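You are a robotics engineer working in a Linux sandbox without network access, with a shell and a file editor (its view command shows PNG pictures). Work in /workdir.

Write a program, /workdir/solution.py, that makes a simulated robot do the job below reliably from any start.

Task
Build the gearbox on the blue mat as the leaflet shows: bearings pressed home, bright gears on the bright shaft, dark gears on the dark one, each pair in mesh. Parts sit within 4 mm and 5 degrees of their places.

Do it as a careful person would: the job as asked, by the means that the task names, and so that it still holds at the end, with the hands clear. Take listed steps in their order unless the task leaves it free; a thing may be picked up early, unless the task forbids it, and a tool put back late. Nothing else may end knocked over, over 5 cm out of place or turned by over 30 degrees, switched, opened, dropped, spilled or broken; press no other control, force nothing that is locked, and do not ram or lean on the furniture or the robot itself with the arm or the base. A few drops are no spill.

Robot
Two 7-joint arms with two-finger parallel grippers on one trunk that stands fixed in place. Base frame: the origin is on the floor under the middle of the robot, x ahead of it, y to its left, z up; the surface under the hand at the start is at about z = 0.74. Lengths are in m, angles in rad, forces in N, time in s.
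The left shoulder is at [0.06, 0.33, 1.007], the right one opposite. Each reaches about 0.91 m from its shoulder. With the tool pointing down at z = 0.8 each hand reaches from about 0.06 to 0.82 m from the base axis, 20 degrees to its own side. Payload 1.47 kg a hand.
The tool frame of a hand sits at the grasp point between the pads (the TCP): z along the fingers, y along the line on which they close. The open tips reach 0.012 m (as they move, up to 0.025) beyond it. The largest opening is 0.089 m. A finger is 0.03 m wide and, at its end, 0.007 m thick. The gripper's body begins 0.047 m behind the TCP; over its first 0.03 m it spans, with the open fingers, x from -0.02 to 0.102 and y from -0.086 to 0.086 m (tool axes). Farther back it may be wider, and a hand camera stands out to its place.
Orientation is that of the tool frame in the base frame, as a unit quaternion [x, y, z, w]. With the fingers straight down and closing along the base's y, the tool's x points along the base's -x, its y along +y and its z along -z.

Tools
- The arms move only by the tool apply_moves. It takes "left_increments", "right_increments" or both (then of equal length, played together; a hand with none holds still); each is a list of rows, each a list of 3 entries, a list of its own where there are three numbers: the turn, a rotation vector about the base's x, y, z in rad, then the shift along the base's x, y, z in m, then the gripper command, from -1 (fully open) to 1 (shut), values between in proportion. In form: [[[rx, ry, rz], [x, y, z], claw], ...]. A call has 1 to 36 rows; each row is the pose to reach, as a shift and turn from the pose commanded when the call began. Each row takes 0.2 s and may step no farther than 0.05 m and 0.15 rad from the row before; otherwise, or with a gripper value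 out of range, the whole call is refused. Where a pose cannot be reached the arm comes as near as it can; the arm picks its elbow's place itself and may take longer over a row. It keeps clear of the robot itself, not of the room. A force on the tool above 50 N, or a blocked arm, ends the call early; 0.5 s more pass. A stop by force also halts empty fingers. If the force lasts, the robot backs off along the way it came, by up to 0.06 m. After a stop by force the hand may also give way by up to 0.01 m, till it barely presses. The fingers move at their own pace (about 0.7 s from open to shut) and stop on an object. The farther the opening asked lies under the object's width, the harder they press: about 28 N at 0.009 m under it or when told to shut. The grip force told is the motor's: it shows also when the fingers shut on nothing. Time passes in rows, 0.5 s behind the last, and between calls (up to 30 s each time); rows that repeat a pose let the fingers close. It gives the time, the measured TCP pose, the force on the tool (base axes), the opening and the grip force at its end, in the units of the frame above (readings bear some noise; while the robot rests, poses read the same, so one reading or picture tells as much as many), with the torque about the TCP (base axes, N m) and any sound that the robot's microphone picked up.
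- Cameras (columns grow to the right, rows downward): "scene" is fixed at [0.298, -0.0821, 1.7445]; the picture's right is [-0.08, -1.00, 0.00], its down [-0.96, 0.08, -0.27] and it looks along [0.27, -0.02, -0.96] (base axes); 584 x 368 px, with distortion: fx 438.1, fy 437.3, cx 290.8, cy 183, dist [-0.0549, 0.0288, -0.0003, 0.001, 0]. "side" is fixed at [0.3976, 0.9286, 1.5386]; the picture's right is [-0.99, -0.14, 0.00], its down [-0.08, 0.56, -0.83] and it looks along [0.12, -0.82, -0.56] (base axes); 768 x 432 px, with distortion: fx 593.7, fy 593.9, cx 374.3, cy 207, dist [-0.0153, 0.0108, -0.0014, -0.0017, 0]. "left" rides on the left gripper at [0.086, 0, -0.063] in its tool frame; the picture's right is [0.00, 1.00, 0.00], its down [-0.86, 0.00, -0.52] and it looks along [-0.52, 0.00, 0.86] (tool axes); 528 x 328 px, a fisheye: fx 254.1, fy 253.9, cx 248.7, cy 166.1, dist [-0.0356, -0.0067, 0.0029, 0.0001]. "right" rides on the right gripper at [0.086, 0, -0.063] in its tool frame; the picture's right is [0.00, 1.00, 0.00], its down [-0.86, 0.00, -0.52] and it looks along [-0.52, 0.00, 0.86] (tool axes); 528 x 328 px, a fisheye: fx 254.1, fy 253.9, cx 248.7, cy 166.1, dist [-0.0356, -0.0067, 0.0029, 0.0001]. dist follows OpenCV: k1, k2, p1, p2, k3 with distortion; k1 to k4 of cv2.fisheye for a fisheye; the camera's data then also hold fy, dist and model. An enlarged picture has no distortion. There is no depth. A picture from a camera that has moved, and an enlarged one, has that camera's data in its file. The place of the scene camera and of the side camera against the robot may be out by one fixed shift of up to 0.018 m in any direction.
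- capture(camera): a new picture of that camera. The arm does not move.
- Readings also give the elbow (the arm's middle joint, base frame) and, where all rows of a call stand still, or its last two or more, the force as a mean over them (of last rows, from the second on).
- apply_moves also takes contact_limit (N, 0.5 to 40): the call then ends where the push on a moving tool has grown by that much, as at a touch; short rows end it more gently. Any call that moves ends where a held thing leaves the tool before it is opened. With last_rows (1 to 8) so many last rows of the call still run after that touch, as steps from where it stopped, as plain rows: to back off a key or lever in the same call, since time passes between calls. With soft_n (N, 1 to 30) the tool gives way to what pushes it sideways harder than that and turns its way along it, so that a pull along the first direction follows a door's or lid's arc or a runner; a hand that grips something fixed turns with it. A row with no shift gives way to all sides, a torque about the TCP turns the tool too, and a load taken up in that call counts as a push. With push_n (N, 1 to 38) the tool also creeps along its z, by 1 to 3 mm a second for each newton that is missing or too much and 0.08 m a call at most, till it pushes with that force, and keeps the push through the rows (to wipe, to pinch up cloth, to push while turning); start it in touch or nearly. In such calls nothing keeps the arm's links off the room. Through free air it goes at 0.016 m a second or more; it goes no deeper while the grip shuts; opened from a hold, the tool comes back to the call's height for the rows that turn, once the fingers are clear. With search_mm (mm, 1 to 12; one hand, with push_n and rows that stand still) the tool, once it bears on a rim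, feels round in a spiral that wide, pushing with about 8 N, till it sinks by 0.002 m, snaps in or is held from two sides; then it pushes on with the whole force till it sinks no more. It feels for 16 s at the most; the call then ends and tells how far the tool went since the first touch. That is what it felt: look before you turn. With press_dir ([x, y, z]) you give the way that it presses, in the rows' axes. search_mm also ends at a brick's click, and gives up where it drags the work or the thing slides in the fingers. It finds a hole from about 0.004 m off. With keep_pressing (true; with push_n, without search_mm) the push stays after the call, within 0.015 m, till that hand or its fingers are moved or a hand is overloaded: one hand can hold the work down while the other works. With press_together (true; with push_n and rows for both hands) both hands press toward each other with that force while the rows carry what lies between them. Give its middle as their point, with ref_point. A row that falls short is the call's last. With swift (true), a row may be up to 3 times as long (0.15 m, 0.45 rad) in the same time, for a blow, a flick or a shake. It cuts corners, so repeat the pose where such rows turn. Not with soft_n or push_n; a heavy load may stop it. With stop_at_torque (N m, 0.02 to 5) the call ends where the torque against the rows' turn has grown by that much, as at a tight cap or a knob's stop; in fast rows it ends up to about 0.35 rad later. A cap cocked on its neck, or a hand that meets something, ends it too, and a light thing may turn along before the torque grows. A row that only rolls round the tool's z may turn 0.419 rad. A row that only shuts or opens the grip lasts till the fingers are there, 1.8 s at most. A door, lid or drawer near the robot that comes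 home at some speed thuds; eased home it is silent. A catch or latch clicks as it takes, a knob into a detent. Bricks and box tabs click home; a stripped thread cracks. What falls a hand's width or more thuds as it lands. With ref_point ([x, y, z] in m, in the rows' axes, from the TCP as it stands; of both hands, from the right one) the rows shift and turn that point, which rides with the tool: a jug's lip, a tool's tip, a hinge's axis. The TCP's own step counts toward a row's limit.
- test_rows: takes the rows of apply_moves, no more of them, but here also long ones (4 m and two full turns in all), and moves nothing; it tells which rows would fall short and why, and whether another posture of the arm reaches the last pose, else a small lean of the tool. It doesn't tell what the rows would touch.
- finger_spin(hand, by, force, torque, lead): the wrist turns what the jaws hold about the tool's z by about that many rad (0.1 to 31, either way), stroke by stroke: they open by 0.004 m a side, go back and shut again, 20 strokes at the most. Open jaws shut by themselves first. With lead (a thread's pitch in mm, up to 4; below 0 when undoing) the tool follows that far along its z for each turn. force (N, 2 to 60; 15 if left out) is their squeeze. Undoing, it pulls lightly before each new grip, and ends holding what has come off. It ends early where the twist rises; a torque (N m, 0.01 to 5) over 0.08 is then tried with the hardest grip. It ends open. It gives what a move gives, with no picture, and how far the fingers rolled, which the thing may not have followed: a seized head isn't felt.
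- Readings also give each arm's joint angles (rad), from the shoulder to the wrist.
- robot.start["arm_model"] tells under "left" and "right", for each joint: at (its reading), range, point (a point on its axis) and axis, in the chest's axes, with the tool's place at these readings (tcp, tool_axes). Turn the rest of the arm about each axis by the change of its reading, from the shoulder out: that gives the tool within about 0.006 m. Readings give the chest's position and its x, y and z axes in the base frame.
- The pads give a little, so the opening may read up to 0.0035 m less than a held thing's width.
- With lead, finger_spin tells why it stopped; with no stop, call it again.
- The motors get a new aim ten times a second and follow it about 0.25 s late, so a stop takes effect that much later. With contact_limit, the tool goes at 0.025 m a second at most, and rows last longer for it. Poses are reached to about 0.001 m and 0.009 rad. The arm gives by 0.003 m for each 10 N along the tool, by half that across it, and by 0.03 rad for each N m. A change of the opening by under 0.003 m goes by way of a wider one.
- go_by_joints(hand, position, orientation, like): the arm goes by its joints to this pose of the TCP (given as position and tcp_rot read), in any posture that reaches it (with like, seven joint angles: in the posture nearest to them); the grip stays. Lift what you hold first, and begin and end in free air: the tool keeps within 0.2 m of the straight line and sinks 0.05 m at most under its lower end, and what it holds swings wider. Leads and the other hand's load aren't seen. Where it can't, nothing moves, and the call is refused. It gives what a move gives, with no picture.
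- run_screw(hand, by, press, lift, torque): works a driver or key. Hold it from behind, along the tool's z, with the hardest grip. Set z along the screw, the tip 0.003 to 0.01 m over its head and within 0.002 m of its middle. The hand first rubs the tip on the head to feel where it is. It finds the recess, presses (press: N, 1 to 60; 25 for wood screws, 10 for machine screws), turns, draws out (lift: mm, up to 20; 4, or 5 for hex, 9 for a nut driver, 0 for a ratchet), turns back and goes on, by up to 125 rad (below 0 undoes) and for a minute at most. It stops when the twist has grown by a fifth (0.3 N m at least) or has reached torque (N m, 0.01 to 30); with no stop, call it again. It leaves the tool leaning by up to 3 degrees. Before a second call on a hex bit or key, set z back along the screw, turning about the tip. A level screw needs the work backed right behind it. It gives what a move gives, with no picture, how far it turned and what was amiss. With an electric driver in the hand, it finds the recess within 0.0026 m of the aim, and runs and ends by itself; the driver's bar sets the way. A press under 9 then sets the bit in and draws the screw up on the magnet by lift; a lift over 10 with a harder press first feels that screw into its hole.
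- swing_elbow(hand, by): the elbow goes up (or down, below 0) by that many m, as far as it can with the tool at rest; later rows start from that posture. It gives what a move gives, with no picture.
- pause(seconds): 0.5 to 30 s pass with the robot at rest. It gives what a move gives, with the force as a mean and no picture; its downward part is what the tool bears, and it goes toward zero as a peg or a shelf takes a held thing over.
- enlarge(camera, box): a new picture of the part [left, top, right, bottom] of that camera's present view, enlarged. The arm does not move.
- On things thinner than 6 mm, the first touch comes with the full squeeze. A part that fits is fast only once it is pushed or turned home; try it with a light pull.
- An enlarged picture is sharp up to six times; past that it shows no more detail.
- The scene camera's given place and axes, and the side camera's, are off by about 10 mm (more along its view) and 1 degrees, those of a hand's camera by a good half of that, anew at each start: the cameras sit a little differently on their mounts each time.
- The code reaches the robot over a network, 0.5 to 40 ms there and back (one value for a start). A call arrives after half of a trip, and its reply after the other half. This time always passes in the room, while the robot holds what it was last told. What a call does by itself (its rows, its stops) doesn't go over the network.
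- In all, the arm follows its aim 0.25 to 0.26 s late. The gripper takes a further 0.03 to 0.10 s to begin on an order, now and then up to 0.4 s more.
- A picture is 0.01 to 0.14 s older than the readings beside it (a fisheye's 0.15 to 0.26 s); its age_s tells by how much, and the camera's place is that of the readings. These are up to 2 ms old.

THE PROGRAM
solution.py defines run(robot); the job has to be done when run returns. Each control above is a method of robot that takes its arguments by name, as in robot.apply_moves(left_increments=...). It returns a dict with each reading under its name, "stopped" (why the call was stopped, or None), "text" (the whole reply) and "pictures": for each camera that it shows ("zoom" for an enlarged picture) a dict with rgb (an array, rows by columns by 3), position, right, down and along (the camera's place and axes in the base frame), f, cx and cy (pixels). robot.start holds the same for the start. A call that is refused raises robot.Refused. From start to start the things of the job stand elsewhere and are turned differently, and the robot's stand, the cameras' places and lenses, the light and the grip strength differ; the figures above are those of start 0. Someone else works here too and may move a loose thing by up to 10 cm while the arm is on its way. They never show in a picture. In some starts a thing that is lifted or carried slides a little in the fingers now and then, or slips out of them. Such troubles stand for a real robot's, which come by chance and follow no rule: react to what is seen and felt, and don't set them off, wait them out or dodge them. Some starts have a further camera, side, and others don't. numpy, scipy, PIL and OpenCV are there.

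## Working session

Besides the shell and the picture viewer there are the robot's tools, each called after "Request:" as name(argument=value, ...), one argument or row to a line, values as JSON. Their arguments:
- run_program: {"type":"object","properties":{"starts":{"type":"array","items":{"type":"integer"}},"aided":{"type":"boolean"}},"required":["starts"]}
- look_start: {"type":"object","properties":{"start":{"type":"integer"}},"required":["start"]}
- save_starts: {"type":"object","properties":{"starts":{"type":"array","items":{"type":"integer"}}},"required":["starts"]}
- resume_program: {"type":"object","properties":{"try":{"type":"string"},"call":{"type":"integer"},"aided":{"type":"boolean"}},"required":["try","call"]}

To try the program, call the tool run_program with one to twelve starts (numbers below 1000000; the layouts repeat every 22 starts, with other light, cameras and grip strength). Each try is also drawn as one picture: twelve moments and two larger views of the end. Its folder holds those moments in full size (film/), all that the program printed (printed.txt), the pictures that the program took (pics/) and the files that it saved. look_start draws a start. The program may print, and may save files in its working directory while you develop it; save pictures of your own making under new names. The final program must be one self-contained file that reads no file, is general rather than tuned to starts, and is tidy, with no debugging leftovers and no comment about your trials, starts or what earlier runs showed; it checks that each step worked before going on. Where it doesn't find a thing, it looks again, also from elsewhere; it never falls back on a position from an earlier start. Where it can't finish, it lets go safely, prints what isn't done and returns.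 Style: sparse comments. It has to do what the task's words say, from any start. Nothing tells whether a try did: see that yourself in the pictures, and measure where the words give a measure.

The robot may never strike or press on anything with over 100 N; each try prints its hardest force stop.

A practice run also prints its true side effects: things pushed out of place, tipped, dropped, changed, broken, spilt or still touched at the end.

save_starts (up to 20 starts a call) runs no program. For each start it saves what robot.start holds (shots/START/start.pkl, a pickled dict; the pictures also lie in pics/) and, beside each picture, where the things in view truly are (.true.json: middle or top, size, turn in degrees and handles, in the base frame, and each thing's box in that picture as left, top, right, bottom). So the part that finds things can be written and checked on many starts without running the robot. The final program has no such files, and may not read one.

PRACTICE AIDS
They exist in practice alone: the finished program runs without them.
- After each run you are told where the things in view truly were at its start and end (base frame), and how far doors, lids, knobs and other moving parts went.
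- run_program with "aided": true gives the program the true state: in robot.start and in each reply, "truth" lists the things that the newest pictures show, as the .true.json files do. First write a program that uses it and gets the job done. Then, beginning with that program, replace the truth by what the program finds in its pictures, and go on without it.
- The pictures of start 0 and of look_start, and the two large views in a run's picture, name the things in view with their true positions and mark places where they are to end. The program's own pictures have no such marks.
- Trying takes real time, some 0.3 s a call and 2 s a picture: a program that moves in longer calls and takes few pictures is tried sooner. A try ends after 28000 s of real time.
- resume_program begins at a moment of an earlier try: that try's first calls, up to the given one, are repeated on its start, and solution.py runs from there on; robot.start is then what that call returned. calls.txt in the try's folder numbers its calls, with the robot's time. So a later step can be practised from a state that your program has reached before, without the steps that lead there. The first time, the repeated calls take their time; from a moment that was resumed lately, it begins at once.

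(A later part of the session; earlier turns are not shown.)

```bash
cd /workdir && cat src/scout.py src/plan.py
```

```text
PARKS = {"left": (np.array([0.3, 0.45, 1.05]), hand_rotation(1.0)), "right": (np.array([0.36, -0.27, 1.03]), hand_rotation(3.5))}
OVERVIEWS = ((0.5, -0.25, 6.0), (0.5, 0.05, 0.2), (0.4, -0.1, 0.3), (0.55, -0.1, 3.0), (0.5, -0.2, 1.6))


def tried_at(tries, part):
    return [rotation for other, rotation in tries if other.kind == part.kind and norm(other.centre - part.centre) < 0.008]


class Scout:
    """Finds the things on the bench with the hand cameras, and keeps track of them."""

    def __init__(self, robot):
        self.bench = Bench()
        self.right, self.left = Arm(robot, "right", self.bench), Arm(robot, "left", self.bench)
        self.right.other, self.left.other = self.left, self.right
        self.wanted = list(KIT)
        self.recent = []  # pictures that the next search can start from
        self.earlier = []  # pictures of the fixtures with nothing fallen on them
        self.lost, self.last_seen = set(), {}
        self.failures, self.drags = [], []  # the part and the hand's rotation of each grip that failed, and of each drag
        self.examined = None
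        self.searches_left = 0

    def park(self, arm):
        if not arm.parked:
            arm.travel(*PARKS[arm.side])
            arm.parked = True

    def use(self, arm):
        self.park(arm.other)
        if not arm.calibrated:
            self.calibrate(arm)
        return arm

    def calibrate(self, arm):
        bench, pictures = self.bench, []
        arm.set_opening(0.0)
        for _ in range(8):
            picture = arm.view(bench.case.spot((15, -2), RIM + 3), 0.13, 0.28, [each.eye for each in pictures])
            pictures += [picture] if picture else []
            if len(pictures) >= (4 if arm is self.right else 3):
                case, fits = calibrate(pictures, bench.case)
                trace("calibrated", arm.side, case.pose * 1e3, fits, arm.camera.mount * 1e3)
                pictures = [each for each, count in zip(pictures, fits) if count >= 6]
                if len(pictures) == len(fits):
                    arm.calibrated = True
                    if arm is self.right:
                        bench.set_case(case)
                        self.recent = pictures
                    return
        raise Trouble(f"the {arm.side} camera could not be matched to the case")

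    def survey(self):
        bench, arm, pictures, best = self.bench, self.right, [], (0, None)
        self.park(self.left)
        arm.set_opening(0.0)
        for x, y, yaw in OVERVIEWS:
            arm.travel(np.array([x, y, 1.12]), hand_rotation(yaw, 0.1))
            pictures.append(arm.picture())
            if best[0] < 0.35:
                found = locate(pictures[-1:], rim_outline(), np.array([0.62, -0.1, TABLE]), 0.4, 0.002, around(90))
                best = max(best, found, key=lambda fit: fit[0])
            if len(pictures) > 1 and best[0] > 0.35:
                break
        if best[0] < 0.25:
            raise Trouble("the case was not found")
        bench.set_case(best[1])
        self.calibrate(arm)
        bench.mat = settle(pictures, mat_outline(), bench.mat, (6, 4, 2))
        bench.leaflet = settle(pictures, leaflet_outline(), bench.leaflet, (8, 5, 3, 2))
        _, rack = locate(pictures, rack_outline(), bench.mat.pose, 0.4, 0.002, around(90))
        bench.rack = settle(pictures, rack_outline(), rack, (2, 1.5))
        picture = arm.view(bench.rack.spot((0, 0), 28), 0.14, 0.36)
        if picture:
            bench.rack = settle([picture], rack_outline(), bench.rack, (6, 3, 2))
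            self.recent.append(picture)
        trace("bench", best[0], _, (bench.mat.pose - bench.case.pose) * 1e3, (bench.leaflet.pose - bench.case.pose) * 1e3, bench.rack.pose * 1e3)
        for picture in self.recent:
            self.observe(picture)
        pictures = self.recent
        self.search(self.wanted, most_views=30)
        self.earlier = pictures
        self.lost.clear()
        bench.surveyed = True

    def failed_at(self, part):
        return tried_at(self.failures, part)

    def usable(self, kind):
        return [part for part in self.bench.loose if part.kind == kind and part.sure and len(self.failed_at(part)) < 4]

    def missing(self, kinds):
        return [kind for kind in dict.fromkeys(kinds) if len(self.usable(kind)) < kinds.count(kind)]

    def lose(self, part):
        self.bench.forget(part)
        self.lost.add(part.kind)
        self.last_seen[part.kind] = part.centre

    def observe(self, picture):
        before = [part for part in self.bench.loose if part.sure]
        recheck(self.bench, picture)
        discover(self.bench, picture, list(dict.fromkeys(self.wanted)))
        for part in before:
            if part not in self.bench.loose:
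                self.lose(part)
        lacking = self.missing(self.wanted)
        self.bench.loose = [part for part in self.bench.loose if part.sure or part.kind in lacking or len(part.sights) < 3]
        trace("loose", self.bench)

    def look(self, target, radius, distance, unlike=(), without=None):
        """A picture of target from whichever hand gets there, or None."""
        near_right = self.right.kinematics.in_reach(target, hand_rotation(around(16), 0.6)).any()
        arms = (self.right, self.left) if near_right else (self.left, self.right)
        for arm, farther in itertools.product(arms, (0, 0.07)):
            if arm.kinematics.in_reach(target + (distance - 0.1) * UP, hand_rotation(around(16), 0.5)).any():
                try:
                    if picture := self.use(arm).view(target, radius, distance + farther, unlike, without):
                        return picture
                except Trouble as trouble:
                    print(f"While looking: {trouble}.")
        return None

    def look_at(self, part):
        unlike = [] if part.sure else [eye for _, eye in part.sights]
        target = part.at(part.kind.height * (0.6 if part.kind.long else 1) + 1)
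        return self.look(target, 0.095, 0.23 + 0.0004 * part.kind.height, unlike, part)

    def examine(self, part):
        """The part's pose in space by close pictures from several sides; None if they don't bear it out."""
        pictures = []
        for _ in range(3):
            picture = self.look(part.centre, 0.045 + 0.0004 * part.kind.height, 0.22, [each.eye for each in pictures], part)
            pictures += [picture] if picture else []
        fits = [sighted(self.bench, part, pictures, ways_on_table(part), part, 0.003), placed_in_space(self.bench, part, pictures, part)]
        self.examined = max(filter(None, fits), key=lambda fit: fit.score + 0.03 * (fit.axis[2] == 1), default=None)
        trace("examined", part, "->", *fits)
        return self.examined

    def outdone(self, part):
        """Whether something that is known better takes up its room."""
        better = [other for other in self.bench.loose if other.sure and other.score > part.score]
        return any(clashes(part, other) for other in better + self.bench.fitted)

    def take_in(self, part):
        if not self.outdone(part):
            self.bench.loose = [other for other in self.bench.loose if not clashes(part, other)] + [part]

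    def search(self, kinds, focus=None, most_views=40):
        """Looks over the table, first round focus, till all of these kinds are found, standing or fallen."""
        bench, coverage = self.bench, Coverage(self.bench, focus)
        doubted, combed, suspects, rejected = [], [], [], []
        for picture in self.recent:
            coverage.add(picture)
        self.recent = []
        for view in range(most_views):
            lacking = self.missing(kinds)
            if not lacking:
                return True
            wide = focus is None and coverage.open_share > 0.08
            doubts = [part for part in bench.loose if part.kind in lacking and not part.sure and doubted.count(part) < 2]
            trace("search", view, coverage.open_share, [kind.name for kind in lacking], len(doubts))
            if focus is not None and view < 2:
                picture = self.look(at_height(focus, TABLE + 0.02), 0.16, 0.31, [each.eye for each in coverage.pictures[-1:]])
            elif doubts and (focus is not None or coverage.open_share < 0.2 or len(doubts) >= len(lacking)):
                doubted.append(max(doubts, key=lambda part: part.score))
                picture = self.look_at(doubted[-1])
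            elif not wide and (suspect := self.next_suspect(lacking, coverage, combed, suspects)):
                found = self.examine(suspect) and newness(bench, self.examined, self.earlier)
                if found and found.score > 0.33:
                    self.take_in(found)
                elif found:
                    rejected.append(found)
                continue
            else:
                target = coverage.next_target(self.right.position, 3.5 if wide else 2)
                unlike = [each.eye for each in coverage.pictures if norm(each.middle() - target) < 0.1]
                picture = self.look(target, 0.2 if wide else 0.14, 0.37 if wide else 0.3, unlike)
            if picture:
                self.observe(picture)
                coverage.add(picture)
        for part in sorted(rejected, key=lambda each: -each.score):
            if part.kind in self.missing(kinds) and part.score > 0.2 and not self.failed_at(part):
                self.take_in(part)
        self.recent = coverage.pictures[-12:]
        return not self.missing(kinds)

    def next_suspect(self, kinds, coverage, combed, suspects):
        """The likeliest fallen part in the pictures that has not been examined; suspects holds [part, examined]."""
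        bench = self.bench
        bench.loose = [part for part in bench.loose if part.sure]

        def best():
            fresh = [entry for entry in suspects if entry[0].kind in kinds
                     and not any(done and clashes(entry[0], other) for other, done in suspects)]
            return max(fresh, key=lambda entry: entry[0].score, default=None)

        for picture in reversed(coverage.pictures):
            if picture not in combed and (best() is None or best()[0].score < 0.35):
                combed.append(picture)
                pictures = [picture] + [each for each in reversed(coverage.pictures) if each is not picture]
                fits = [placed_in_space(bench, guess, pictures) for kind in kinds for guess in fallen_guesses(bench, picture, kind)]
                fits = [newness(bench, fit, self.earlier) for fit in fits if fit and fit.score > 0.17 and coverage.covers(fit.centre)]
                suspects += [[fit, False] for fit in fits if not self.outdone(fit)]
                trace("combed", *sorted(filter(None, fits), key=lambda fit: -fit.score)[:3])
        entry = best()
        if entry is None or entry[0].score < (0.26 if coverage.open_share > 0.1 else 0.17):
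            return None
        entry[1] = True
        return entry[0]

    def find_lost(self):
        """Finds again what has gone from its spot, so that the hands keep clear of it."""
        for kind in [kind for kind in dict.fromkeys(self.wanted) if kind in self.lost]:
            self.search([kind] * self.wanted.count(kind), self.last_seen[kind], 12)
        self.lost.clear()

    def fresh_part(self, kind, near):
        """A part of that kind, just looked at."""
        for _ in range(6):
            if not self.usable(kind) and not self.search([kind], self.last_seen.get(kind)):
                self.searches_left, self.failures = self.searches_left - 1, []
                raise Trouble("it was not found")
            part = min(self.usable(kind),
                       key=lambda each: norm(each.foot - near) - each.score / 2 + len(self.failed_at(each)) - each.upright)
            if part is self.examined:
                return part
            if part.axis[2] == 1 and (picture := self.look_at(part)):
                self.observe(picture)
                self.recent = [picture]
            if part not in self.bench.loose:
                continue
            if part.axis[2] == 1 and not self.failed_at(part) and (kind.slender or part.sights[-1][0] > 0.5):
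                return part
            found = self.examine(part)
            if found and found.score > 0.2:
                self.bench.loose[self.bench.loose.index(part)] = found
                return found
            self.lose(part)
        raise Trouble("it did not stay where it was seen")
YAWS = around(48)
RELEASE = 0.0045
MOST_LEAN = 1.15
DRAG_SHARES = np.linspace(0.2, 1, 5)[:, None]


@dataclass
class Stroke:
    """A pose that the tool goes straight down to from rise above it, where the arm has these joints."""
    cost: float
    position: np.ndarray
    rotation: np.ndarray
    joints: np.ndarray
    rise: float
    opening: float
    held: Part
    target: Part
    drop: float = 0.0


@dataclass
class Plan:
    cost: float
    arm: Arm
    part: Part
    width: float
    pick: Stroke
    way_out: np.ndarray
    place: Stroke


def pitch_of(held):
    return math.atan2(-held.axis[0], -held.axis[2])


def in_hand(kind, pitch, pad, height, depth=0.0):
    """The part in the tool frame, with a point of the pads at that height (mm) and depth past its axis."""
    axis, past = np.array([-math.sin(pitch), 0, -math.cos(pitch)]), np.sign(pitch) * np.array([-math.cos(pitch), 0, math.sin(pitch)])
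    return Part(kind, pad - (height * axis + depth * past) * MM, axis)


def end_holds(kind):
    """Holds from the top end: their cost, width and the part in the tool frame."""
    pitches, shifts = (0, 0.12, 0.25, 0.4, 0.55, 0.7), (0, 4, -4, 8, -8, 11, -11)
    for (rank, (radius, bite)), pitch, shift in itertools.product(enumerate(kind.holds), pitches, shifts):
        cost = 0.3 * rank + 0.006 * shift ** 2 + 3 * max(pitch - 0.3, 0) * (not kind.slender) + 3 * (kind.height - bite < 4)
        for sign in (1, -1) if pitch else (1,):
            pad = np.array([sign * shift * MM, 0, tip_length(2 * radius * MM)])
            yield cost, 2 * radius * MM, in_hand(kind, sign * pitch, pad, bite)


def side_holds(kind):
    """Holds from the side with a corner of the pads, for a part that lies; best where they grip a long line near its middle."""
    radius = kind.holds[0][0]
    _, low, top = min(kind.cylinders(), key=lambda cylinder: abs(cylinder[0] - radius))
    depths = (0.55 * radius, 0.8 * radius) if kind.slender else (3, 6)
    corners = np.arange(top + 9, low, -6 if kind.long else -3)
    for pitch, depth, corner in itertools.product((0.55, 0.7, 0.85, 1.0, 1.2, 1.57), depths, corners):
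        first, last = max(corner - min(depth * math.tan(pitch), 28), low), min(corner + depth / math.tan(pitch), top)
        if last - first < 6 or (radius < kind.radius - 1 and corner - 28 * math.sin(pitch) < low + 2):
            continue
        cost = 0.4 + 0.1 * max(12 - last + first, 0) + 0.3 * max(abs(first + last - kind.height) / 2 - 4, 0) / (last - first)
        for sign in (1, -1):
            pad = np.array([-sign * 0.014, 0, tip_length(2 * radius * MM)])
            yield cost + 0.5 * (sign < 0), 2 * radius * MM, in_hand(kind, sign * pitch, pad, corner, depth)


def grips(part, either_end):
    """Ways to take a part, the best first: cost, width, opening, the part in the tool frame and the part the same way up."""
    holds = list(end_holds(part.kind)) + ([] if part.axis[2] > 0.95 else list(side_holds(part.kind)))
    ends = [part, part.flipped()] if either_end and not (part.kind.long or part.upright) else [part]
    return sorted(((cost + 0.5 * fine ** 2, width, width + margin, held, end) for cost, width, held in holds for end in ends
                   for fine, margin in enumerate((0.01, 0.0055, 0.0035))), key=lambda grip: grip[0])


def hand_rotations(axis, pitch, most_roll):
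    """The rotations of a hand at that pitch to an axis, as far as it points down and closes nearly level."""
    rotations = frame_of(axis) @ hand_rotation(YAWS + math.atan2(axis[1], axis[0]), pitch)
    return rotations[(abs(rotations[:, 2, 1]) <= most_roll) & (rotations[:, 2, 2] < -math.cos(MOST_LEAN))]


def awkwardness(rotations):
    return 0.8 * np.arccos(np.minimum(-rotations[:, 2, 2], 1)) + 3 * abs(rotations[:, 2, 1])


def clearances(bench, positions, rotations, hand, offsets, without=None):
    """For each pose and each offset from it: the least gap between the hand and anything else."""
    centres = placed(hand, positions, rotations)[:, None] + offsets[:, None]
    return (bench.gap(centres, without) - hand[:, 3] - 0.002 * (hand[:, 3] > 0)).min(-1)


def tightness(gaps):
    return 2.5 * np.clip(1 - gaps / 0.005, 0, 1) ** 2


def needed_rise(bench, part, hand, position, rotation):
    """How far the hand has to rise to clear the part, and to bring the part clear of the case."""
    heights, tips = part.skin()[:, 2], placed(hand[:7], position, rotation)[:, 2].min()
    return max(0.05, heights.max() + 0.018 - tips, bench.skyline(part.centre) + 0.026 - heights.min())


def best_stroke(arm, costs, positions, rotations, hand, targets, limit):
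    """The cheapest of these poses that the arm can work at: its cost, index, posture and rise; or None."""
    best = None
    for index in np.argsort(costs):
        if costs[index] >= limit:
            break
        rise = needed_rise(arm.bench, targets[index], hand, positions[index], rotations[index])
        joints, cost = arm.stroke(positions[index], rotations[index], rise)
        if costs[index] + 0.6 * cost < limit:
            limit = costs[index] + 0.6 * cost
            best = limit, index, joints, rise
    return best


def plan_place(arm, held, width, targets, most_drop, limit=12.0, near=None):
    """How to lower a held part to one of the targets (cost, part); it may have to be let go up to most_drop above."""
    poses = [(cost, target, rotation) for cost, target in targets if cost < limit
             for rotation in hand_rotations(target.axis, pitch_of(held), 0.01)]
    if not poses:
        return None
    costs, targets, rotations = zip(*poses)
    rotations = np.array(rotations)
    positions = np.array([target.foot for target in targets]) - rotations @ held.foot
    hand = np.concatenate([hand_balls(width + RELEASE), hand_balls(width)[:42]])
    heights = np.array([0, 1.5, 3, 4.5, 6, 7.5, 9, 11, 14, 20, 30, 45, 65, 90]) * MM
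    gaps = np.minimum.accumulate(clearances(arm.bench, positions, rotations, hand, heights[:, None] * UP)[:, ::-1], 1)[:, ::-1]
    options = np.where((gaps[:, :7] > 0.0006) & (heights[:7] <= most_drop), heights[:7] * 120 + 0.5 * tightness(gaps[:, 3:10]), np.inf)
    costs = costs + options.min(1) + awkwardness(rotations)
    if near is not None:
        costs += 0.08 * norm(rotations[..., 0] - near[:, 0])
    best = best_stroke(arm, costs, positions, rotations, hand, targets, limit)
    if best is None:
        return None
    cost, index, joints, rise = best
    drop = heights[options[index].argmin()]
    return Stroke(cost, positions[index], rotations[index], joints, rise, width + RELEASE, held, targets[index], drop)


def way_out(bench, part):
    """The sideways shift that frees a part from under an overhang before it is lifted."""
    if part.upright and (part.kind.long or bench.in_case(part.centre)):
        return np.zeros(3)
    skin = part.skin() + 0.002 * UP
    shifts = np.concatenate([np.zeros((1, 3))] + [length * heading(around(12)) for length in (0.003, 0.007, 0.012, 0.02)])

    def worst_gap(offsets):
        return min(bench.solid_gap(skin + offsets[:, None], part).min(), 0.0015)

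    start = worst_gap(np.zeros((1, 3)))
    merits = [worst_gap(shift + np.arange(0, 0.04, 0.004)[:, None] * UP) + min(worst_gap(shift[None] / 2) - start, 0) for shift in shifts]
    return shifts[np.argmax(merits - 0.1 * norm(shifts))]


def plan_move(arm, part, targets, most_drop, limit, failed=(), either_end=True):
    """The best way for an arm to take a part and bring it to one of the targets, unlike the failed rotations; or None."""
    bench, best, places = arm.bench, None, {}
    out = way_out(bench, part)
    path = np.array([0, 0.005, 0.018, 0.032, 0.05])[:, None] * UP
    path = np.concatenate([path, path[1:] + out]) if out.any() else path
    for base, width, opening, held, end in grips(part, either_end):
        if base >= limit:
            break
        rotations = hand_rotations(end.axis, pitch_of(held), 0.4)
        positions = end.foot - rotations @ held.foot
        hand = np.concatenate([hand_balls(opening), hand_balls(width)[:42]])
        costs = base + awkwardness(rotations)
        fit = (costs < limit) & arm.kinematics.in_reach(positions, rotations)
        fit &= placed(hand[:7], positions, rotations)[..., 2].min(1, initial=np.inf) > bench.case.pose[2] + 0.0007
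        if not fit.any() or places.get(held, True) is None or (held.gap(hand[:, :3]) - hand[:, 3]).min() < -0.0005:
            continue
        for balls in (hand[:42:3], hand):
            fit[fit] = clearances(bench, positions[fit], rotations[fit], balls, path[:1], part)[:, 0] > 0.0007
        positions, rotations, costs = positions[fit], rotations[fit], costs[fit]
        gaps = clearances(bench, positions, rotations, hand, path[1:], part).min(1)
        costs = np.where(gaps > 0.0007, costs + tightness(gaps), np.inf)
        if costs.min(initial=np.inf) >= limit:
            continue
        eyes = positions + 0.05 * UP + rotations @ CAMERA_PLACE
        costs += 0.8 * bench.hidden(end.ring(*part.kind.marks[0], 6)[0][:, None], eyes, part).mean(0)
        costs += 0.05 * norm(rotations[..., 0] - arm.rotation[:, 0])
        costs += sum(1.5 * np.exp(-((rotations - other) ** 2).sum((1, 2)) / 0.3) for other in failed)
        pick = best_stroke(arm, costs, positions, rotations, hand, [part] * len(costs), limit)
        if pick is None:
            continue
        cost, index, joints, rise = pick
        if held not in places:
            places[held] = plan_place(arm, held, width, targets, most_drop, limit - base, rotations[index])
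        place = places[held]
        if place and cost + place.cost < limit:
            pick = Stroke(cost, positions[index], rotations[index], joints, rise, opening, held, end)
            best = Plan(cost + place.cost, arm, part, width, pick, out, place)
            limit = best.cost - 0.25
    return best


def openness(bench, part, shifts):
    """From 0 to 3 for each shift of a part: how much room it has round it, low down and higher up."""
    skin = part.skin()
    footprint = skin * [1, 1, 0] + skin[:, 2].min() * UP + shifts[..., None, :]
    return sum(np.minimum(bench.gap(footprint + rise * UP, part).min(-1) / rise, 1) for rise in (0.02, 0.04, 0.08))


def drag_shifts(bench, part, shoulder):
    """The finger tips' shifts that bring a part toward more room, the best first: the gain, the shift, and the part's own shift."""
    kind = part.kind
    shifts = np.array([0, 0.009, 0.018, 0.03, 0.042])[:, None, None] * heading(around(24))
    moves = (shifts - (shifts @ part.axis)[..., None] * part.axis) / 2 if kind.slender and not part.upright else shifts
    scrapes = bench.solid_gap(part.skin() + 0.002 * UP + (moves[..., None, :] * DRAG_SHARES)[..., None, :], part).min((2, 3))
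    gains = openness(bench, part, moves) + 500 * np.minimum(scrapes, 0.0015) + 4 * moves @ unit(shoulder - part.centre) - 3 * norm(shifts)
    gains = gains[1:] - gains[0]
    if kind.slender and part.upright:  # a longer stroke would topple it
        options = zip(gains.max(0), 0.008 * unit(shifts[1]), 0.008 * unit(shifts[1]))
    else:
        options = zip(gains.ravel(), shifts[1:].reshape(-1, 3), moves[1:].reshape(-1, 3))
    return sorted((option for option in options if option[0] > 0.05), key=lambda option: -option[0])


def touches(part):
    """Poses of the shut hand with its tips on a part: their positions and rotations, and the point of the tips that touches."""
    leans = turn_of([lean * way for lean in (0.3, 0.6) for way in heading(around(8))])
    rotations = np.concatenate([hand_rotation(around(72)), *(leans[:, None] @ hand_rotation(YAWS[::3]))])
    pads = np.array([(x * MM, y * MM, tip_length(0.0)) for x in (-11, -9, -7, 0, 7, 9, 11) for y in (-5, -3.5, -2, 0, 2, 3.5, 5)])
    heights = rotations[:, 2] @ pads.T
    turns, points = np.nonzero(heights < heights.min(1, keepdims=True) + 0.0003)
    top = part.at(part.kind.height) if part.upright else part.centre + min(part.kind.holds[0][0] * MM, np.ptp(part.skin()[:, 2]) / 2) * UP
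    return top - np.einsum("nij,nj->ni", rotations[turns], pads[points]), rotations[turns], pads[points]


def plan_drag(arm, part, failed):
    """Where to set the shut finger tips on a part, and their shift that slides or rolls it into the open; or None."""
    bench, hand, best, limit = arm.bench, hand_balls(0.0), None, 9.0
    positions, rotations, pads = touches(part)
    fit = arm.kinematics.in_reach(positions, rotations)
    for balls, heights in ((hand[:42:3], [0]), (hand, [0]), (hand, [0, 6, 14, 30, 50])):
        positions, rotations, pads = positions[fit], rotations[fit], pads[fit]
        gaps = clearances(bench, positions, rotations, balls, np.outer(heights, UP) * MM, part).min(1)
        fit = gaps > 0.0007
    costs = 0.5 * np.arccos(np.minimum(-rotations[:, 2, 2], 1)) + np.where(fit, tightness(gaps), np.inf) + norm(pads[:, :2] * [10, 40])
    costs += sum(np.exp(-((rotations - other) ** 2).sum((1, 2)) / 0.1) for other in failed)
    for gain, shift, move in drag_shifts(bench, part, arm.kinematics.points[0]):
        trail = part.kind.slender * (0.005 * unit(shift) if part.upright else move)
        uncovered = np.maximum(abs(pads - trail @ rotations - [0, 0, tip_length(0.0)]) - [0.013, 0.006, 0.0005], 0)
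        crosswise = abs(rotations[..., 1] @ unit(shift)) * (part.kind.slender and part.upright)
        totals = costs + 0.5 / (gain + 0.1) + 400 * norm(uncovered) + 5 * crosswise ** 2
        if (fit := totals < limit).any():
            gaps = clearances(bench, positions[fit], rotations[fit], hand, DRAG_SHARES * shift, part).min(1)
            totals[fit] += np.where(gaps > 0.0005, 0.5 * tightness(gaps), np.inf)
        if found := best_stroke(arm, totals, positions, rotations, hand, [part] * len(totals), limit):
            limit, index, joints, rise = found
            best = Stroke(limit, positions[index], rotations[index], joints, rise, 0.0, None, part.moved(0.8 * move)), shift
    return best
```

```bash
cd /workdir && cat src/sight.py
```

```text
PLAN_STEP = 0.0008
LEAST_TINTS = {"red": (0.07, -0.033, -0.037), "seal": (0.036, -0.016, -0.02), "gold": (0.036, 0.014, -0.05),
               "green": (-0.04, 0.05, -0.01), "blue": (-0.06, -0.012, 0.072)}


def ways(shifts=(), turns=()):
    """The freedoms of a fit: shifts and turns, each as large as is to be expected."""
    return np.array([(*shift, 0, 0, 0) for shift in shifts] + [(0, 0, 0, *turn) for turn in turns])


def ways_on_table(part):
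    return ways(0.003 * np.eye(3)[:2], [] if part.upright else [0.06 * UP])


def ways_in_space(part):
    return ways(0.004 * np.eye(3), 0.1 * frame_of(part.axis).T[:2])


def peaks(score, count):
    cells = np.argwhere((score == cv2.dilate(score, np.ones((9, 9)))) & (score > 0.15))
    return sorted(map(tuple, cells), key=lambda cell: -score[cell])[:count]


def ramp(value, low, high):
    return float(np.clip((value - low) / (high - low), 0, 1))


def colour_match(colour, samples):
    levels, tints = samples[:2].mean(1), samples / (samples.sum(1, keepdims=True) + 1e-6) - 1 / 3
    if colour not in LEAST_TINTS:
        shade = ramp(levels.min(), 0.62, 0.8) if colour == "steel" else ramp(levels[0], 0.82, 0.7) * ramp(levels[0], 0.25, 0.35)
        return shade * ramp(norm(tints).max(), 0.05, 0.03)
    least = np.array(LEAST_TINTS[colour])
    amounts = tints @ least / (least @ least)
    ends = ramp(amounts[2] / max(amounts[:2].min(), 1e-6), 1, 0.7) if len(amounts) > 2 else ramp(levels[0], 0.45, 0.6)
    return ramp(amounts[:2].min(), 0.4, 0.9) * ramp(unit(tints[:2].mean(0)) @ unit(least), 0.86, 0.95) * ends


def tooth_match(part, picture):
    teeth = part.kind.teeth
    colours = picture.sample(picture.smooth, picture.project(part.ring(0.9 * teeth, 9.5, 8 * teeth)[0]))
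    power = (abs(np.fft.rfft(colours, axis=0) / len(colours)) ** 2).sum(1)
    return min(1.0, 0.4 + 1.2 * math.sqrt(power[teeth] / (power[8:teeth + 8].sum() + 0.005)))


def paint_match(part, picture):
    """From 0 to 1: how well the colour of the face or the flank is the kind's; None if the picture doesn't show it."""
    kind, sight = part.kind, unit(picture.eye - part.centre)
    if not kind.long and sight @ part.axis < 0:
        part = part.flipped()
    matches = []
    if sight @ part.axis > 0.4:
        matches.append(colour_match(kind.colour, np.array([picture.colour(part.ring(*ring)[0]) for ring in kind.paint])))
    if kind is DARK_SHAFT or (not part.upright and (kind.slender or kind is COLLAR)):
        line, across = segment(part.at(0.3 * kind.height), part.at(0.8 * kind.height), 20)[0], unit(np.cross(part.axis, sight))
        for side in (-0.6, 0, 0.6) if kind.colour == "steel" else (0,):
            out = kind.holds[0][0] * MM * (side * across + math.sqrt(1 - side ** 2) * np.cross(across, part.axis))
            matches.append(colour_match(kind.colour, picture.colour(line + out)[None]))
    return max(matches, default=None)


def colour_score(part, pictures):
    toothed = part.kind.teeth and part.upright
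    matches = [(paint_match(part, picture), picture) for picture in pictures]
    return np.mean([paint * (tooth_match(part, picture) if toothed else 1) for paint, picture in matches if paint is not None] or [0.6])


def seen_outline(bench, part, picture, known=None, close=False):
    """The part's edges that the picture shows; None if too few."""
    points, tangents, sides = part.outline(picture.eye, close)
    shown = (sides >= 0) & picture.shows(picture.project(points)) & picture.past_fingers(points)
    if not shown.any() or (part.upright and not picture.shows(picture.project(part.at(part.kind.height)))):
        return None
    shown[shown] = ~bench.hidden(points[shown], picture.eye, known)
    return (points[shown], tangents[shown], sides[shown]) if shown.sum() > (0.55 if part.upright else 0.35) * (sides >= 0).sum() else None


def fit_shape(bench, part, pictures, freedoms, known=None, span=0.0, close=False):
    """The part moved till its edges lie on those of the pictures, with a score from 0 to 1 for each that shows it; or None."""
    seen = {picture: seen_outline(bench, part, picture, known, close) for picture in pictures}
    pictures = [picture for picture in pictures if seen[picture] is not None]
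    if not pictures:
        return None
    centre, start = part.centre, np.zeros(6)

    def outline(amounts, picture):
        change, (points, tangents, _) = start + amounts @ freedoms, seen[picture]
        turn = turn_of(change[3:])
        return centre + change[:3] + (points - centre) @ turn.T, tangents @ turn.T

    if span:
        shifts = square_grid(0, span, 0.0008).reshape(-1, 3)[:, :2] @ unit(freedoms[:2, :3])
        points, tangents, _ = seen[pictures[0]]
        start[:3] = shifts[pictures[0].edge_support(points[::2] + shifts[:, None], tangents[::2], 0.0009).mean(1).argmax()]
    scale = pictures[0].focus[0] / norm(pictures[0].eye - centre)
    widths = (0.001, 0.0006) if len(freedoms) < 3 else (0.002, 0.0012, 0.0007)
    reaches = [max(1.5, width * scale) for width in widths + (0.0003,) * close]
    amounts = fit_edges(pictures, outline, np.zeros(len(freedoms)), np.ones(len(freedoms)), reaches)
    sights = []
    for picture in pictures:
        support, sides = picture.edge_support(*outline(amounts, picture), 0.0007), seen[picture][2]
        weakest = min([support[sides == side].mean() for side in range(4) if (sides == side).sum() > 5] + [1])
        sights.append((max((support.mean() + weakest) / 2 if part.kind.slender and not part.upright else support.mean(), 0), picture.eye))
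    change = start + amounts @ freedoms
    return replace(part.moved(change[:3], change[3:]), sights=tuple(sights))


def sighted(bench, part, pictures, freedoms, known=None, span=0.0):
    """As fit_shape, the scores also weighed by colour and teeth."""
    part = fit_shape(bench, part, pictures, freedoms, known, span)
    if part is not None:
        showing = [picture for picture in pictures if any(np.array_equal(picture.eye, eye) for _, eye in part.sights)]
        paint = colour_score(part, showing)
        part.sights = tuple((score * paint, eye) for score, eye in part.sights)
    return part


def fair_sight(part, picture):
    sight = picture.eye - part.centre
    return norm(sight) < 0.52 and unit(sight)[2] > 0.6


def clashes(part, other):
    balls = part.balls()
    return (other.gap(balls[:, :3]) - balls[:, 3]).min() < -0.005 or part.gap(other.centre) < -0.002


# ---- parts that stand on the table

def standing_guesses(bench, picture, kinds):
    middle = at_height(picture.middle(), bench.case.pose[2])
    cells = square_grid(middle, min(0.2, 0.7 * norm(middle - picture.eye) * picture.size[0] / picture.focus[0]), PLAN_STEP)
    support = cv2.resize(bench.support(cells[1::3, 1::3]), cells.shape[:2], interpolation=cv2.INTER_NEAREST)
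    feet, fields, guesses = cells + np.nan_to_num(support)[..., None] * MM * UP, {}, []
    for kind in kinds:
        astray = kind.long and bench.surveyed and not any(part.kind is kind and part.sure for part in bench.loose)
        if kind in (BRIGHT_SHAFT, DARK_SHAFT, SPINDLE):
            guesses += bench.rack_places(kind)
        if kind in (BRIGHT_SHAFT, DARK_SHAFT) and not astray:
            continue
        level = kind.marks[0][1]
        if round(level / 3) not in fields:
            fields[round(level / 3)] = picture.plan_edges(feet + level * MM * UP)
        rings = joined([circle(0, radius * MM, 64) for radius, height in kind.marks if abs(height - level) < 2])
        score = match(fields[round(level / 3)], *rings, PLAN_STEP) * (support < (math.inf if astray else CRANK_FLOOR))
        guesses += [Part(kind, feet[cell].copy(), UP) for cell in peaks(score, 16 if kind.slender else 4)]
    return guesses


def recheck(bench, picture):
    """Corrects the known standing parts by a picture, and forgets those that it shows are not there."""
    for part in sorted((each for each in bench.loose if each.upright), key=lambda each: each.score):
        found = sighted(bench, part, [picture], ways_on_table(part), part, 0.004) if fair_sight(part, picture) else None
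        if found is None:
            continue
        if found.score < (0.15 if part.sure else 0.24):
            bench.loose.remove(part)
            continue
        if norm(picture.eye - part.centre) < 1.2 * min(norm(eye - part.centre) for _, eye in part.sights) + 0.05:
            part.foot, part.axis = found.foot, found.axis
        part.sights += found.sights


def discover(bench, picture, kinds):
    """Adds the standing parts that a picture shows, in place of weaker ones at the same spot."""
    found = []
    for guess in standing_guesses(bench, picture, kinds):
        rivals = [part for part in bench.loose if clashes(guess, part)]
        if any(part.sights[-1][0] > 0.6 or (part.kind == guess.kind and norm(part.foot - guess.foot) < 0.002) for part in rivals):
            continue
        if fair_sight(guess, picture) and paint_match(guess, picture) > 0.15:
            found.append(sighted(bench, guess, [picture], ways_on_table(guess), next(iter(rivals), None), 0.007 * guess.kind.long))
    for part in sorted((each for each in found if each and each.score > 0.33), key=lambda each: -each.score):
        rivals = [other for other in bench.loose if clashes(part, other)]
        if all(part.score > other.score + 0.1 * other.sure for other in rivals) and not any(clashes(part, other) for other in bench.fitted):
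            has_room = part.kind.long or bench.fixture_gap(part.skin()).min() > -0.004
            if has_room and (rivals or seen_outline(bench, part, picture) is not None):
                bench.loose = [other for other in bench.loose if other not in rivals] + [part]


# ---- parts that lie anyhow

def aspects(kind):
    """Axes, in a camera's frame, for all the ways that a kind can look."""
    reach, axes = max(kind.height / 2, kind.radius), []
    for tilt in (0.6, 0.9, 1.15, 1.57) if kind.slender else (0.2, 0.55, 0.8, 1.0, 1.2, 1.45):
        count = min(math.ceil(2 * reach * math.sin(tilt)), 72 if kind.slender else 20)
        axes += list(heading(around(count)) * math.sin(tilt) - math.cos(tilt) * UP)
    return np.array(axes)


def in_sight(bench, guess, picture, known=None):
    near = guess.centre + 0.015 * unit(picture.eye - guess.centre)
    return fair_sight(guess, picture) and picture.shows(picture.project(near), 10) and not bench.hidden(near[None], picture.eye, known)[0]


def fallen_guesses(bench, picture, kind, count=6):
    """Poses in which the picture may show the part; their depth and their slope toward the eye are rough."""
    middle, axes, stride = picture.middle() - picture.eye, aspects(kind), 3 if kind.long else 2
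    view, pixel = frame_of(unit(middle)), 0.0007 / norm(middle)
    angles = square_grid(0, math.atan(0.55 * picture.size[0] / picture.focus[0]), pixel)
    rays = (angles * np.sinc(norm(angles) / math.pi)[..., None] + np.cos(norm(angles))[..., None] * UP) @ view.T
    field, pad = picture.plan_edges(picture.eye + rays, True), 130
    maps = [np.maximum(field @ way - 0.6 * norm(field), 0) for way in doubled(heading(around(12) / 2)).astype(np.float32)]
    maps = np.array([cv2.GaussianBlur(cv2.dilate(each, np.ones((3, 3))), (0, 0), 0.5 * stride) for each in maps]) / 0.4
    maps = np.pad(maps - 0.8 * cv2.GaussianBlur(maps.mean(0), (0, 0), 4), ((0, 0), (pad, pad), (pad, pad)))
    points, tangents, sides = (values[:, ::2] for values in Part(kind, -axes * kind.height / 2 * MM, axes).outline(-0.3 * UP))
    channels = np.round(np.arctan2(-tangents[..., 1], tangents[..., 0]) / math.pi * 12).astype(int) % 12
    busy = cv2.GaussianBlur(norm(field), (0, 0), kind.radius)[::stride, ::stride] > 0.03
    found = []
    for distance in norm(middle) * 0.93 ** np.arange(-3, 7):
        centres, likely = picture.eye + distance * rays[::stride, ::stride], busy.copy()
        likely[busy] = abs(bench.solid_gap(centres[busy]) - 0.01) < 0.019
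        cells = np.ravel_multi_index(stride * np.argwhere(likely).T + pad, maps.shape[1:])
        steps = np.clip(np.round(points[..., :2] / distance / pixel).astype(int), -pad, pad)
        offsets = steps @ [maps.shape[2], 1] + channels * maps[0].size
        scores = []
        for offset, side in zip(offsets, sides):
            members = (side[side >= 0, None] == np.unique(side[side >= 0])).astype(np.float32)
            means = maps.ravel()[cells[:, None] + offset[side >= 0]] @ (members / members.sum(0))
            scores.append(0.75 * means.mean(1) + 0.25 * means.min(1))
        best, which = np.zeros(busy.shape), np.zeros(busy.shape, int)
        best[likely], which[likely] = np.max(scores, 0), np.argmax(scores, 0)
        for cell in peaks(best, 2 * count):
            axis = view @ frame_of(unit(centres[cell] - picture.eye) @ view) @ axes[which[cell]]
            guess = Part(kind, centres[cell] - axis * kind.height / 2 * MM, axis)
            if in_sight(bench, guess, picture):
                found.append((best[cell] * (0.3 + colour_score(guess, [picture])), guess))
    guesses = []
    for _, guess in sorted(found, key=lambda each: -each[0]):
        if all(norm(unit(guess.centre - picture.eye) - unit(other.centre - picture.eye)) > 0.025 for other in guesses):
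            guesses.append(guess)
    return guesses[:count]


def best_pose(part, pictures, changes):
    """Of these changes (shift, turn) to a part's pose, the one whose edges the pictures bear out best."""
    moved, total, count = part.moved(changes[:, :3], changes[:, 3:]), 0, 0
    for picture in pictures:
        points, tangents, sides = (values[:, ::3] for values in moved.outline(picture.eye))
        shown = (sides >= 0) & picture.shows(picture.project(points)) & picture.past_fingers(points)
        total, count = total + (picture.edge_support(points, tangents, crisp=True) * shown).sum(1), count + shown.sum(1) + 8
    return replace(moved, foot=moved.foot[(total / count).argmax()], axis=moved.axis[(total / count).argmax()])


def lattice(*spans):
    """All sums of one step out of each span; a span is a change and the multiples of it."""
    changes, multiples = zip(*spans)
    return sum(np.multiply.outer(steps, change) for change, steps in zip(changes, np.meshgrid(*multiples))).reshape(-1, 6)


def free_fit(bench, guess, pictures, known):
    kind, ray = guess.kind, unit(guess.centre - pictures[0].eye)
    depth, slope = ways([ray], [unit(np.cross(guess.axis, ray))])
    depths, slopes = np.arange(-0.03, 0.031, 0.003), np.arange(-1.7, 1.71, 0.1 if kind.long else 0.2)
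    part = best_pose(guess, pictures, lattice((depth, depths), (slope, slopes)))
    scatter = np.random.default_rng(0).normal(size=(250, 5)) * [1, 1, 1, *[1 if kind.long else 2.5] * 2]
    scatter[0] = 0
    for size in (0.5, 0.35, 0.2):
        part = best_pose(part, pictures, size * scatter @ ways_in_space(part))
        if kind.long:
            part = best_pose(part, pictures, lattice((ways([part.axis])[0], np.arange(-0.024, 0.025, 0.0008))))
    part = fit_shape(bench, part if kind.long or part.axis[2] > 0 else part.flipped(), pictures, ways_in_space(part), known)
    return part and sighted(bench, part, pictures, ways_in_space(part), known)


def level_fits(bench, part, pictures, known):
    """The part standing or lying on the level that it is nearest to."""
    tilt = 0 if part.upright else part.kind.lying_tilt
    axis = math.sin(tilt) * unit(part.axis * [1, 1, 0]) + math.cos(tilt) * UP
    for level in {0, np.nan_to_num(bench.support(part.centre[None])[0])}:
        centre = at_height(part.centre, bench.case.pose[2] + level * MM + part.kind.ride(tilt))
        if abs(centre[2] - part.centre[2]) < 0.006:
            guess = Part(part.kind, centre - axis * part.kind.height / 2 * MM, axis)
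            yield sighted(bench, guess, pictures, ways_on_table(guess), known, 0.003)


def placed_in_space(bench, guess, pictures, known=None):
    """A rough guess fitted to all the pictures that show it; None unless it rests on something."""
    pictures = [each for each in pictures if in_sight(bench, guess, each, known)][:4]
    if len(pictures) < 2:
        return None
    fits = [free_fit(bench, start, pictures, known) for start in (guess, guess.flipped())[:1 + guess.kind.long]]
    fits.append(sighted(bench, guess, pictures, ways_in_space(guess), known))
    free = max(filter(None, fits), key=lambda fit: fit.score, default=None)
    if free is None:
        return None
    fits = [(0.05 + fit.score, fit) for fit in level_fits(bench, free, pictures, known) if fit] + [(free.score, free)]
    deepest = 0.012 if bench.in_case(free.centre) else 0.005
    fits = [(score, fit) for score, fit in fits
            if bench.solid_gap(fit.skin(), known).min() > -deepest and bench.footing_gap(fit.skin(), known).min() < 0.005]
    return max(fits, key=lambda each: each[0])[1] if fits else None


def newness(bench, part, earlier):
    """The part with its scores lowered by as much as earlier pictures show of it: then it is only a feature of the fixtures."""
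    skin = part.skin()
    if min(bench.fixture_gap(skin).min(), bench.room_gap(skin).min()) > 0.004 and not bench.in_case(part.centre):
        return part
    fits = [fit_shape(bench, part, [picture], 0.3 * ways_in_space(part)) for picture in earlier if in_sight(bench, part, picture)]
    shown = np.mean([fit.score for fit in fits if fit] or [0])
    return replace(part, sights=tuple((score - shown, eye) for score, eye in part.sights))


# ---- a part in the fingers, and in the case

def ways_in_fingers(rotation):
    x, y, z = rotation.T
    return ways([0.002 * x, 0.002 * z, 0.001 * y], [0.03 * y])


def slipped_pose(bench, load, picture):
    """Of all the ways that a part can have slid and swung between the pads, the one that the picture bears out best."""
    position, rotation = picture.tool()
    closing, fits = rotation[:, 1], []
    lever = load.centre - load.at(np.clip((position + 0.02 * rotation[:, 2] - load.foot) @ load.axis / MM, 0, load.kind.height))
    ahead, down, swing = ways([np.cross(closing, UP), -UP], [closing])
    for first in np.arange(-1.8, 1.8, 0.4):
        angles = first + np.arange(0, 0.4, 0.033 if load.kind.long else 0.08)
        changes = lattice((ahead, np.arange(-0.005, 0.0051, 0.001)), (down, np.arange(-0.004, 0.0131, 0.001)), (swing, angles))
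        changes[:, :3] += turn_of(changes[:, 3:]) @ lever - lever
        fits.append(fit_shape(bench, best_pose(load, [picture], changes), [picture], ways_in_fingers(rotation)))
    return max(filter(None, fits), key=lambda fit: fit.score, default=None)


def case_offset(bench, picture, place, load=None, guess=None):
    """How far this place of the case lies from where it is thought to be, as seen in this one picture."""
    guess = np.median(bench.lifts) * UP if guess is None else guess
    points, tangents = bench.case.lay(*joined(rim_holes()))
    shown = picture.shows(picture.project(points), 8) & picture.past_fingers(points) & ~bench.hidden(points, picture.eye)
    if load is not None:
        shown &= load.gap(sight_lines(points, picture.eye)).min(1) > 0.001
    if shown.sum() < 30:
        return guess

    def holes(change, _):
        return points[shown] + change[:3] + change[3] * np.cross(UP, points[shown] - place), tangents[shown]

    change = fit_edges([picture], holes, np.append(guess, 0), np.array([0.001, 0.001, 0.0005, 0.008]), (6, 3, 2))
    support = picture.edge_support(*holes(change, picture), 0.0005).mean()
    trace("case offset", change * 1e3, shown.sum(), support)
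    if support < 0.5 or norm(change[:3]) > 0.003:
        return guess
    bench.lifts.append(change[2])
    return change[:3]


def seen_above(bench, home, picture, most):
    """The part as the picture shows it at its place or up to most above; None if it doesn't."""
    offset, fits = case_offset(bench, picture, home.foot), []
    known = next((part for part in bench.fitted if norm(part.foot - home.foot) < 1e-6), None)
    for high in np.arange(0, most, 0.002):
        fit = fit_shape(bench, home.moved(offset + high * UP), [picture], ways([0.004 * UP, *0.0002 * np.eye(3)[:2]]), known)
        if fit:
            other_colour = home.kind.teeth > 0 and (paint_match(fit, picture) or 0) < 0.2
            fits.append((fit.score - 0.05 * (high > 0) - 2 * high - 0.3 * other_colour, fit.moved(-offset)))
    score, best = max(fits, key=lambda each: each[0], default=(0, None))
    trace("above", best, best and (best.foot - home.foot) * 1e3)
    return best if score > 0.3 and best.foot[2] > home.foot[2] - 0.002 else None


class Coverage:
    """How well the pictures of a search have shown each place of the table."""

    def __init__(self, bench, focus):
        cells = square_grid(bench.mat.spot((-100, 50)), 0.46, 0.02)
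        heights, (x, y, _) = bench.support(cells), bench.mat.local(cells)
        heights[bench.in_case(cells)] = np.nan if focus is None else RIM
        self.bench, self.pictures = bench, []
        self.cells = cells + (np.nan_to_num(heights)[..., None] + 14) * MM * UP
        self.interest = np.isfinite(heights) * np.clip(1.2 + (MAT_HALF[0] + x) / 180, 0, 1) * np.clip(1 + (MAT_HALF[1] - y) / 120, 0, 1)
        if focus is not None:
            self.interest *= 0.1 + np.exp(-(norm((cells - focus)[..., :2]) / 0.15) ** 2)
        self.unseen = np.ones(heights.shape)

    @property
    def open_share(self):
        return (self.interest * self.unseen).sum() / self.interest.sum()

    def covers(self, point):
        return norm((self.cells[self.interest > 0] - point)[:, :2]).min() < 0.1

    def add(self, picture):
        self.pictures.append(picture)
        sight = picture.eye - self.cells
        shown = (self.interest > 0) & (norm(sight) < 0.5) & (unit(sight)[..., 2] > 0.65) & picture.past_fingers(self.cells)
        shown &= picture.shows(picture.project(self.cells), 30) & picture.shows(picture.project(self.cells + 0.05 * UP), 10)
        shown[shown] = ~self.bench.hidden(self.cells[shown], picture.eye)
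        self.unseen[shown] *= np.where(self.bench.in_case(self.cells[shown]), 0.6, 0.15)

    def next_target(self, near, blur):
        gain = cv2.GaussianBlur(self.interest * self.unseen ** 2, (0, 0), blur) * (self.interest > 0)
        target = self.cells[np.unravel_index((gain / (1 + norm(self.cells - near))).argmax(), gain.shape)]
        self.unseen *= 1 - 0.6 * np.exp(-(norm(self.cells - target) / 0.07) ** 2)
        return target
```

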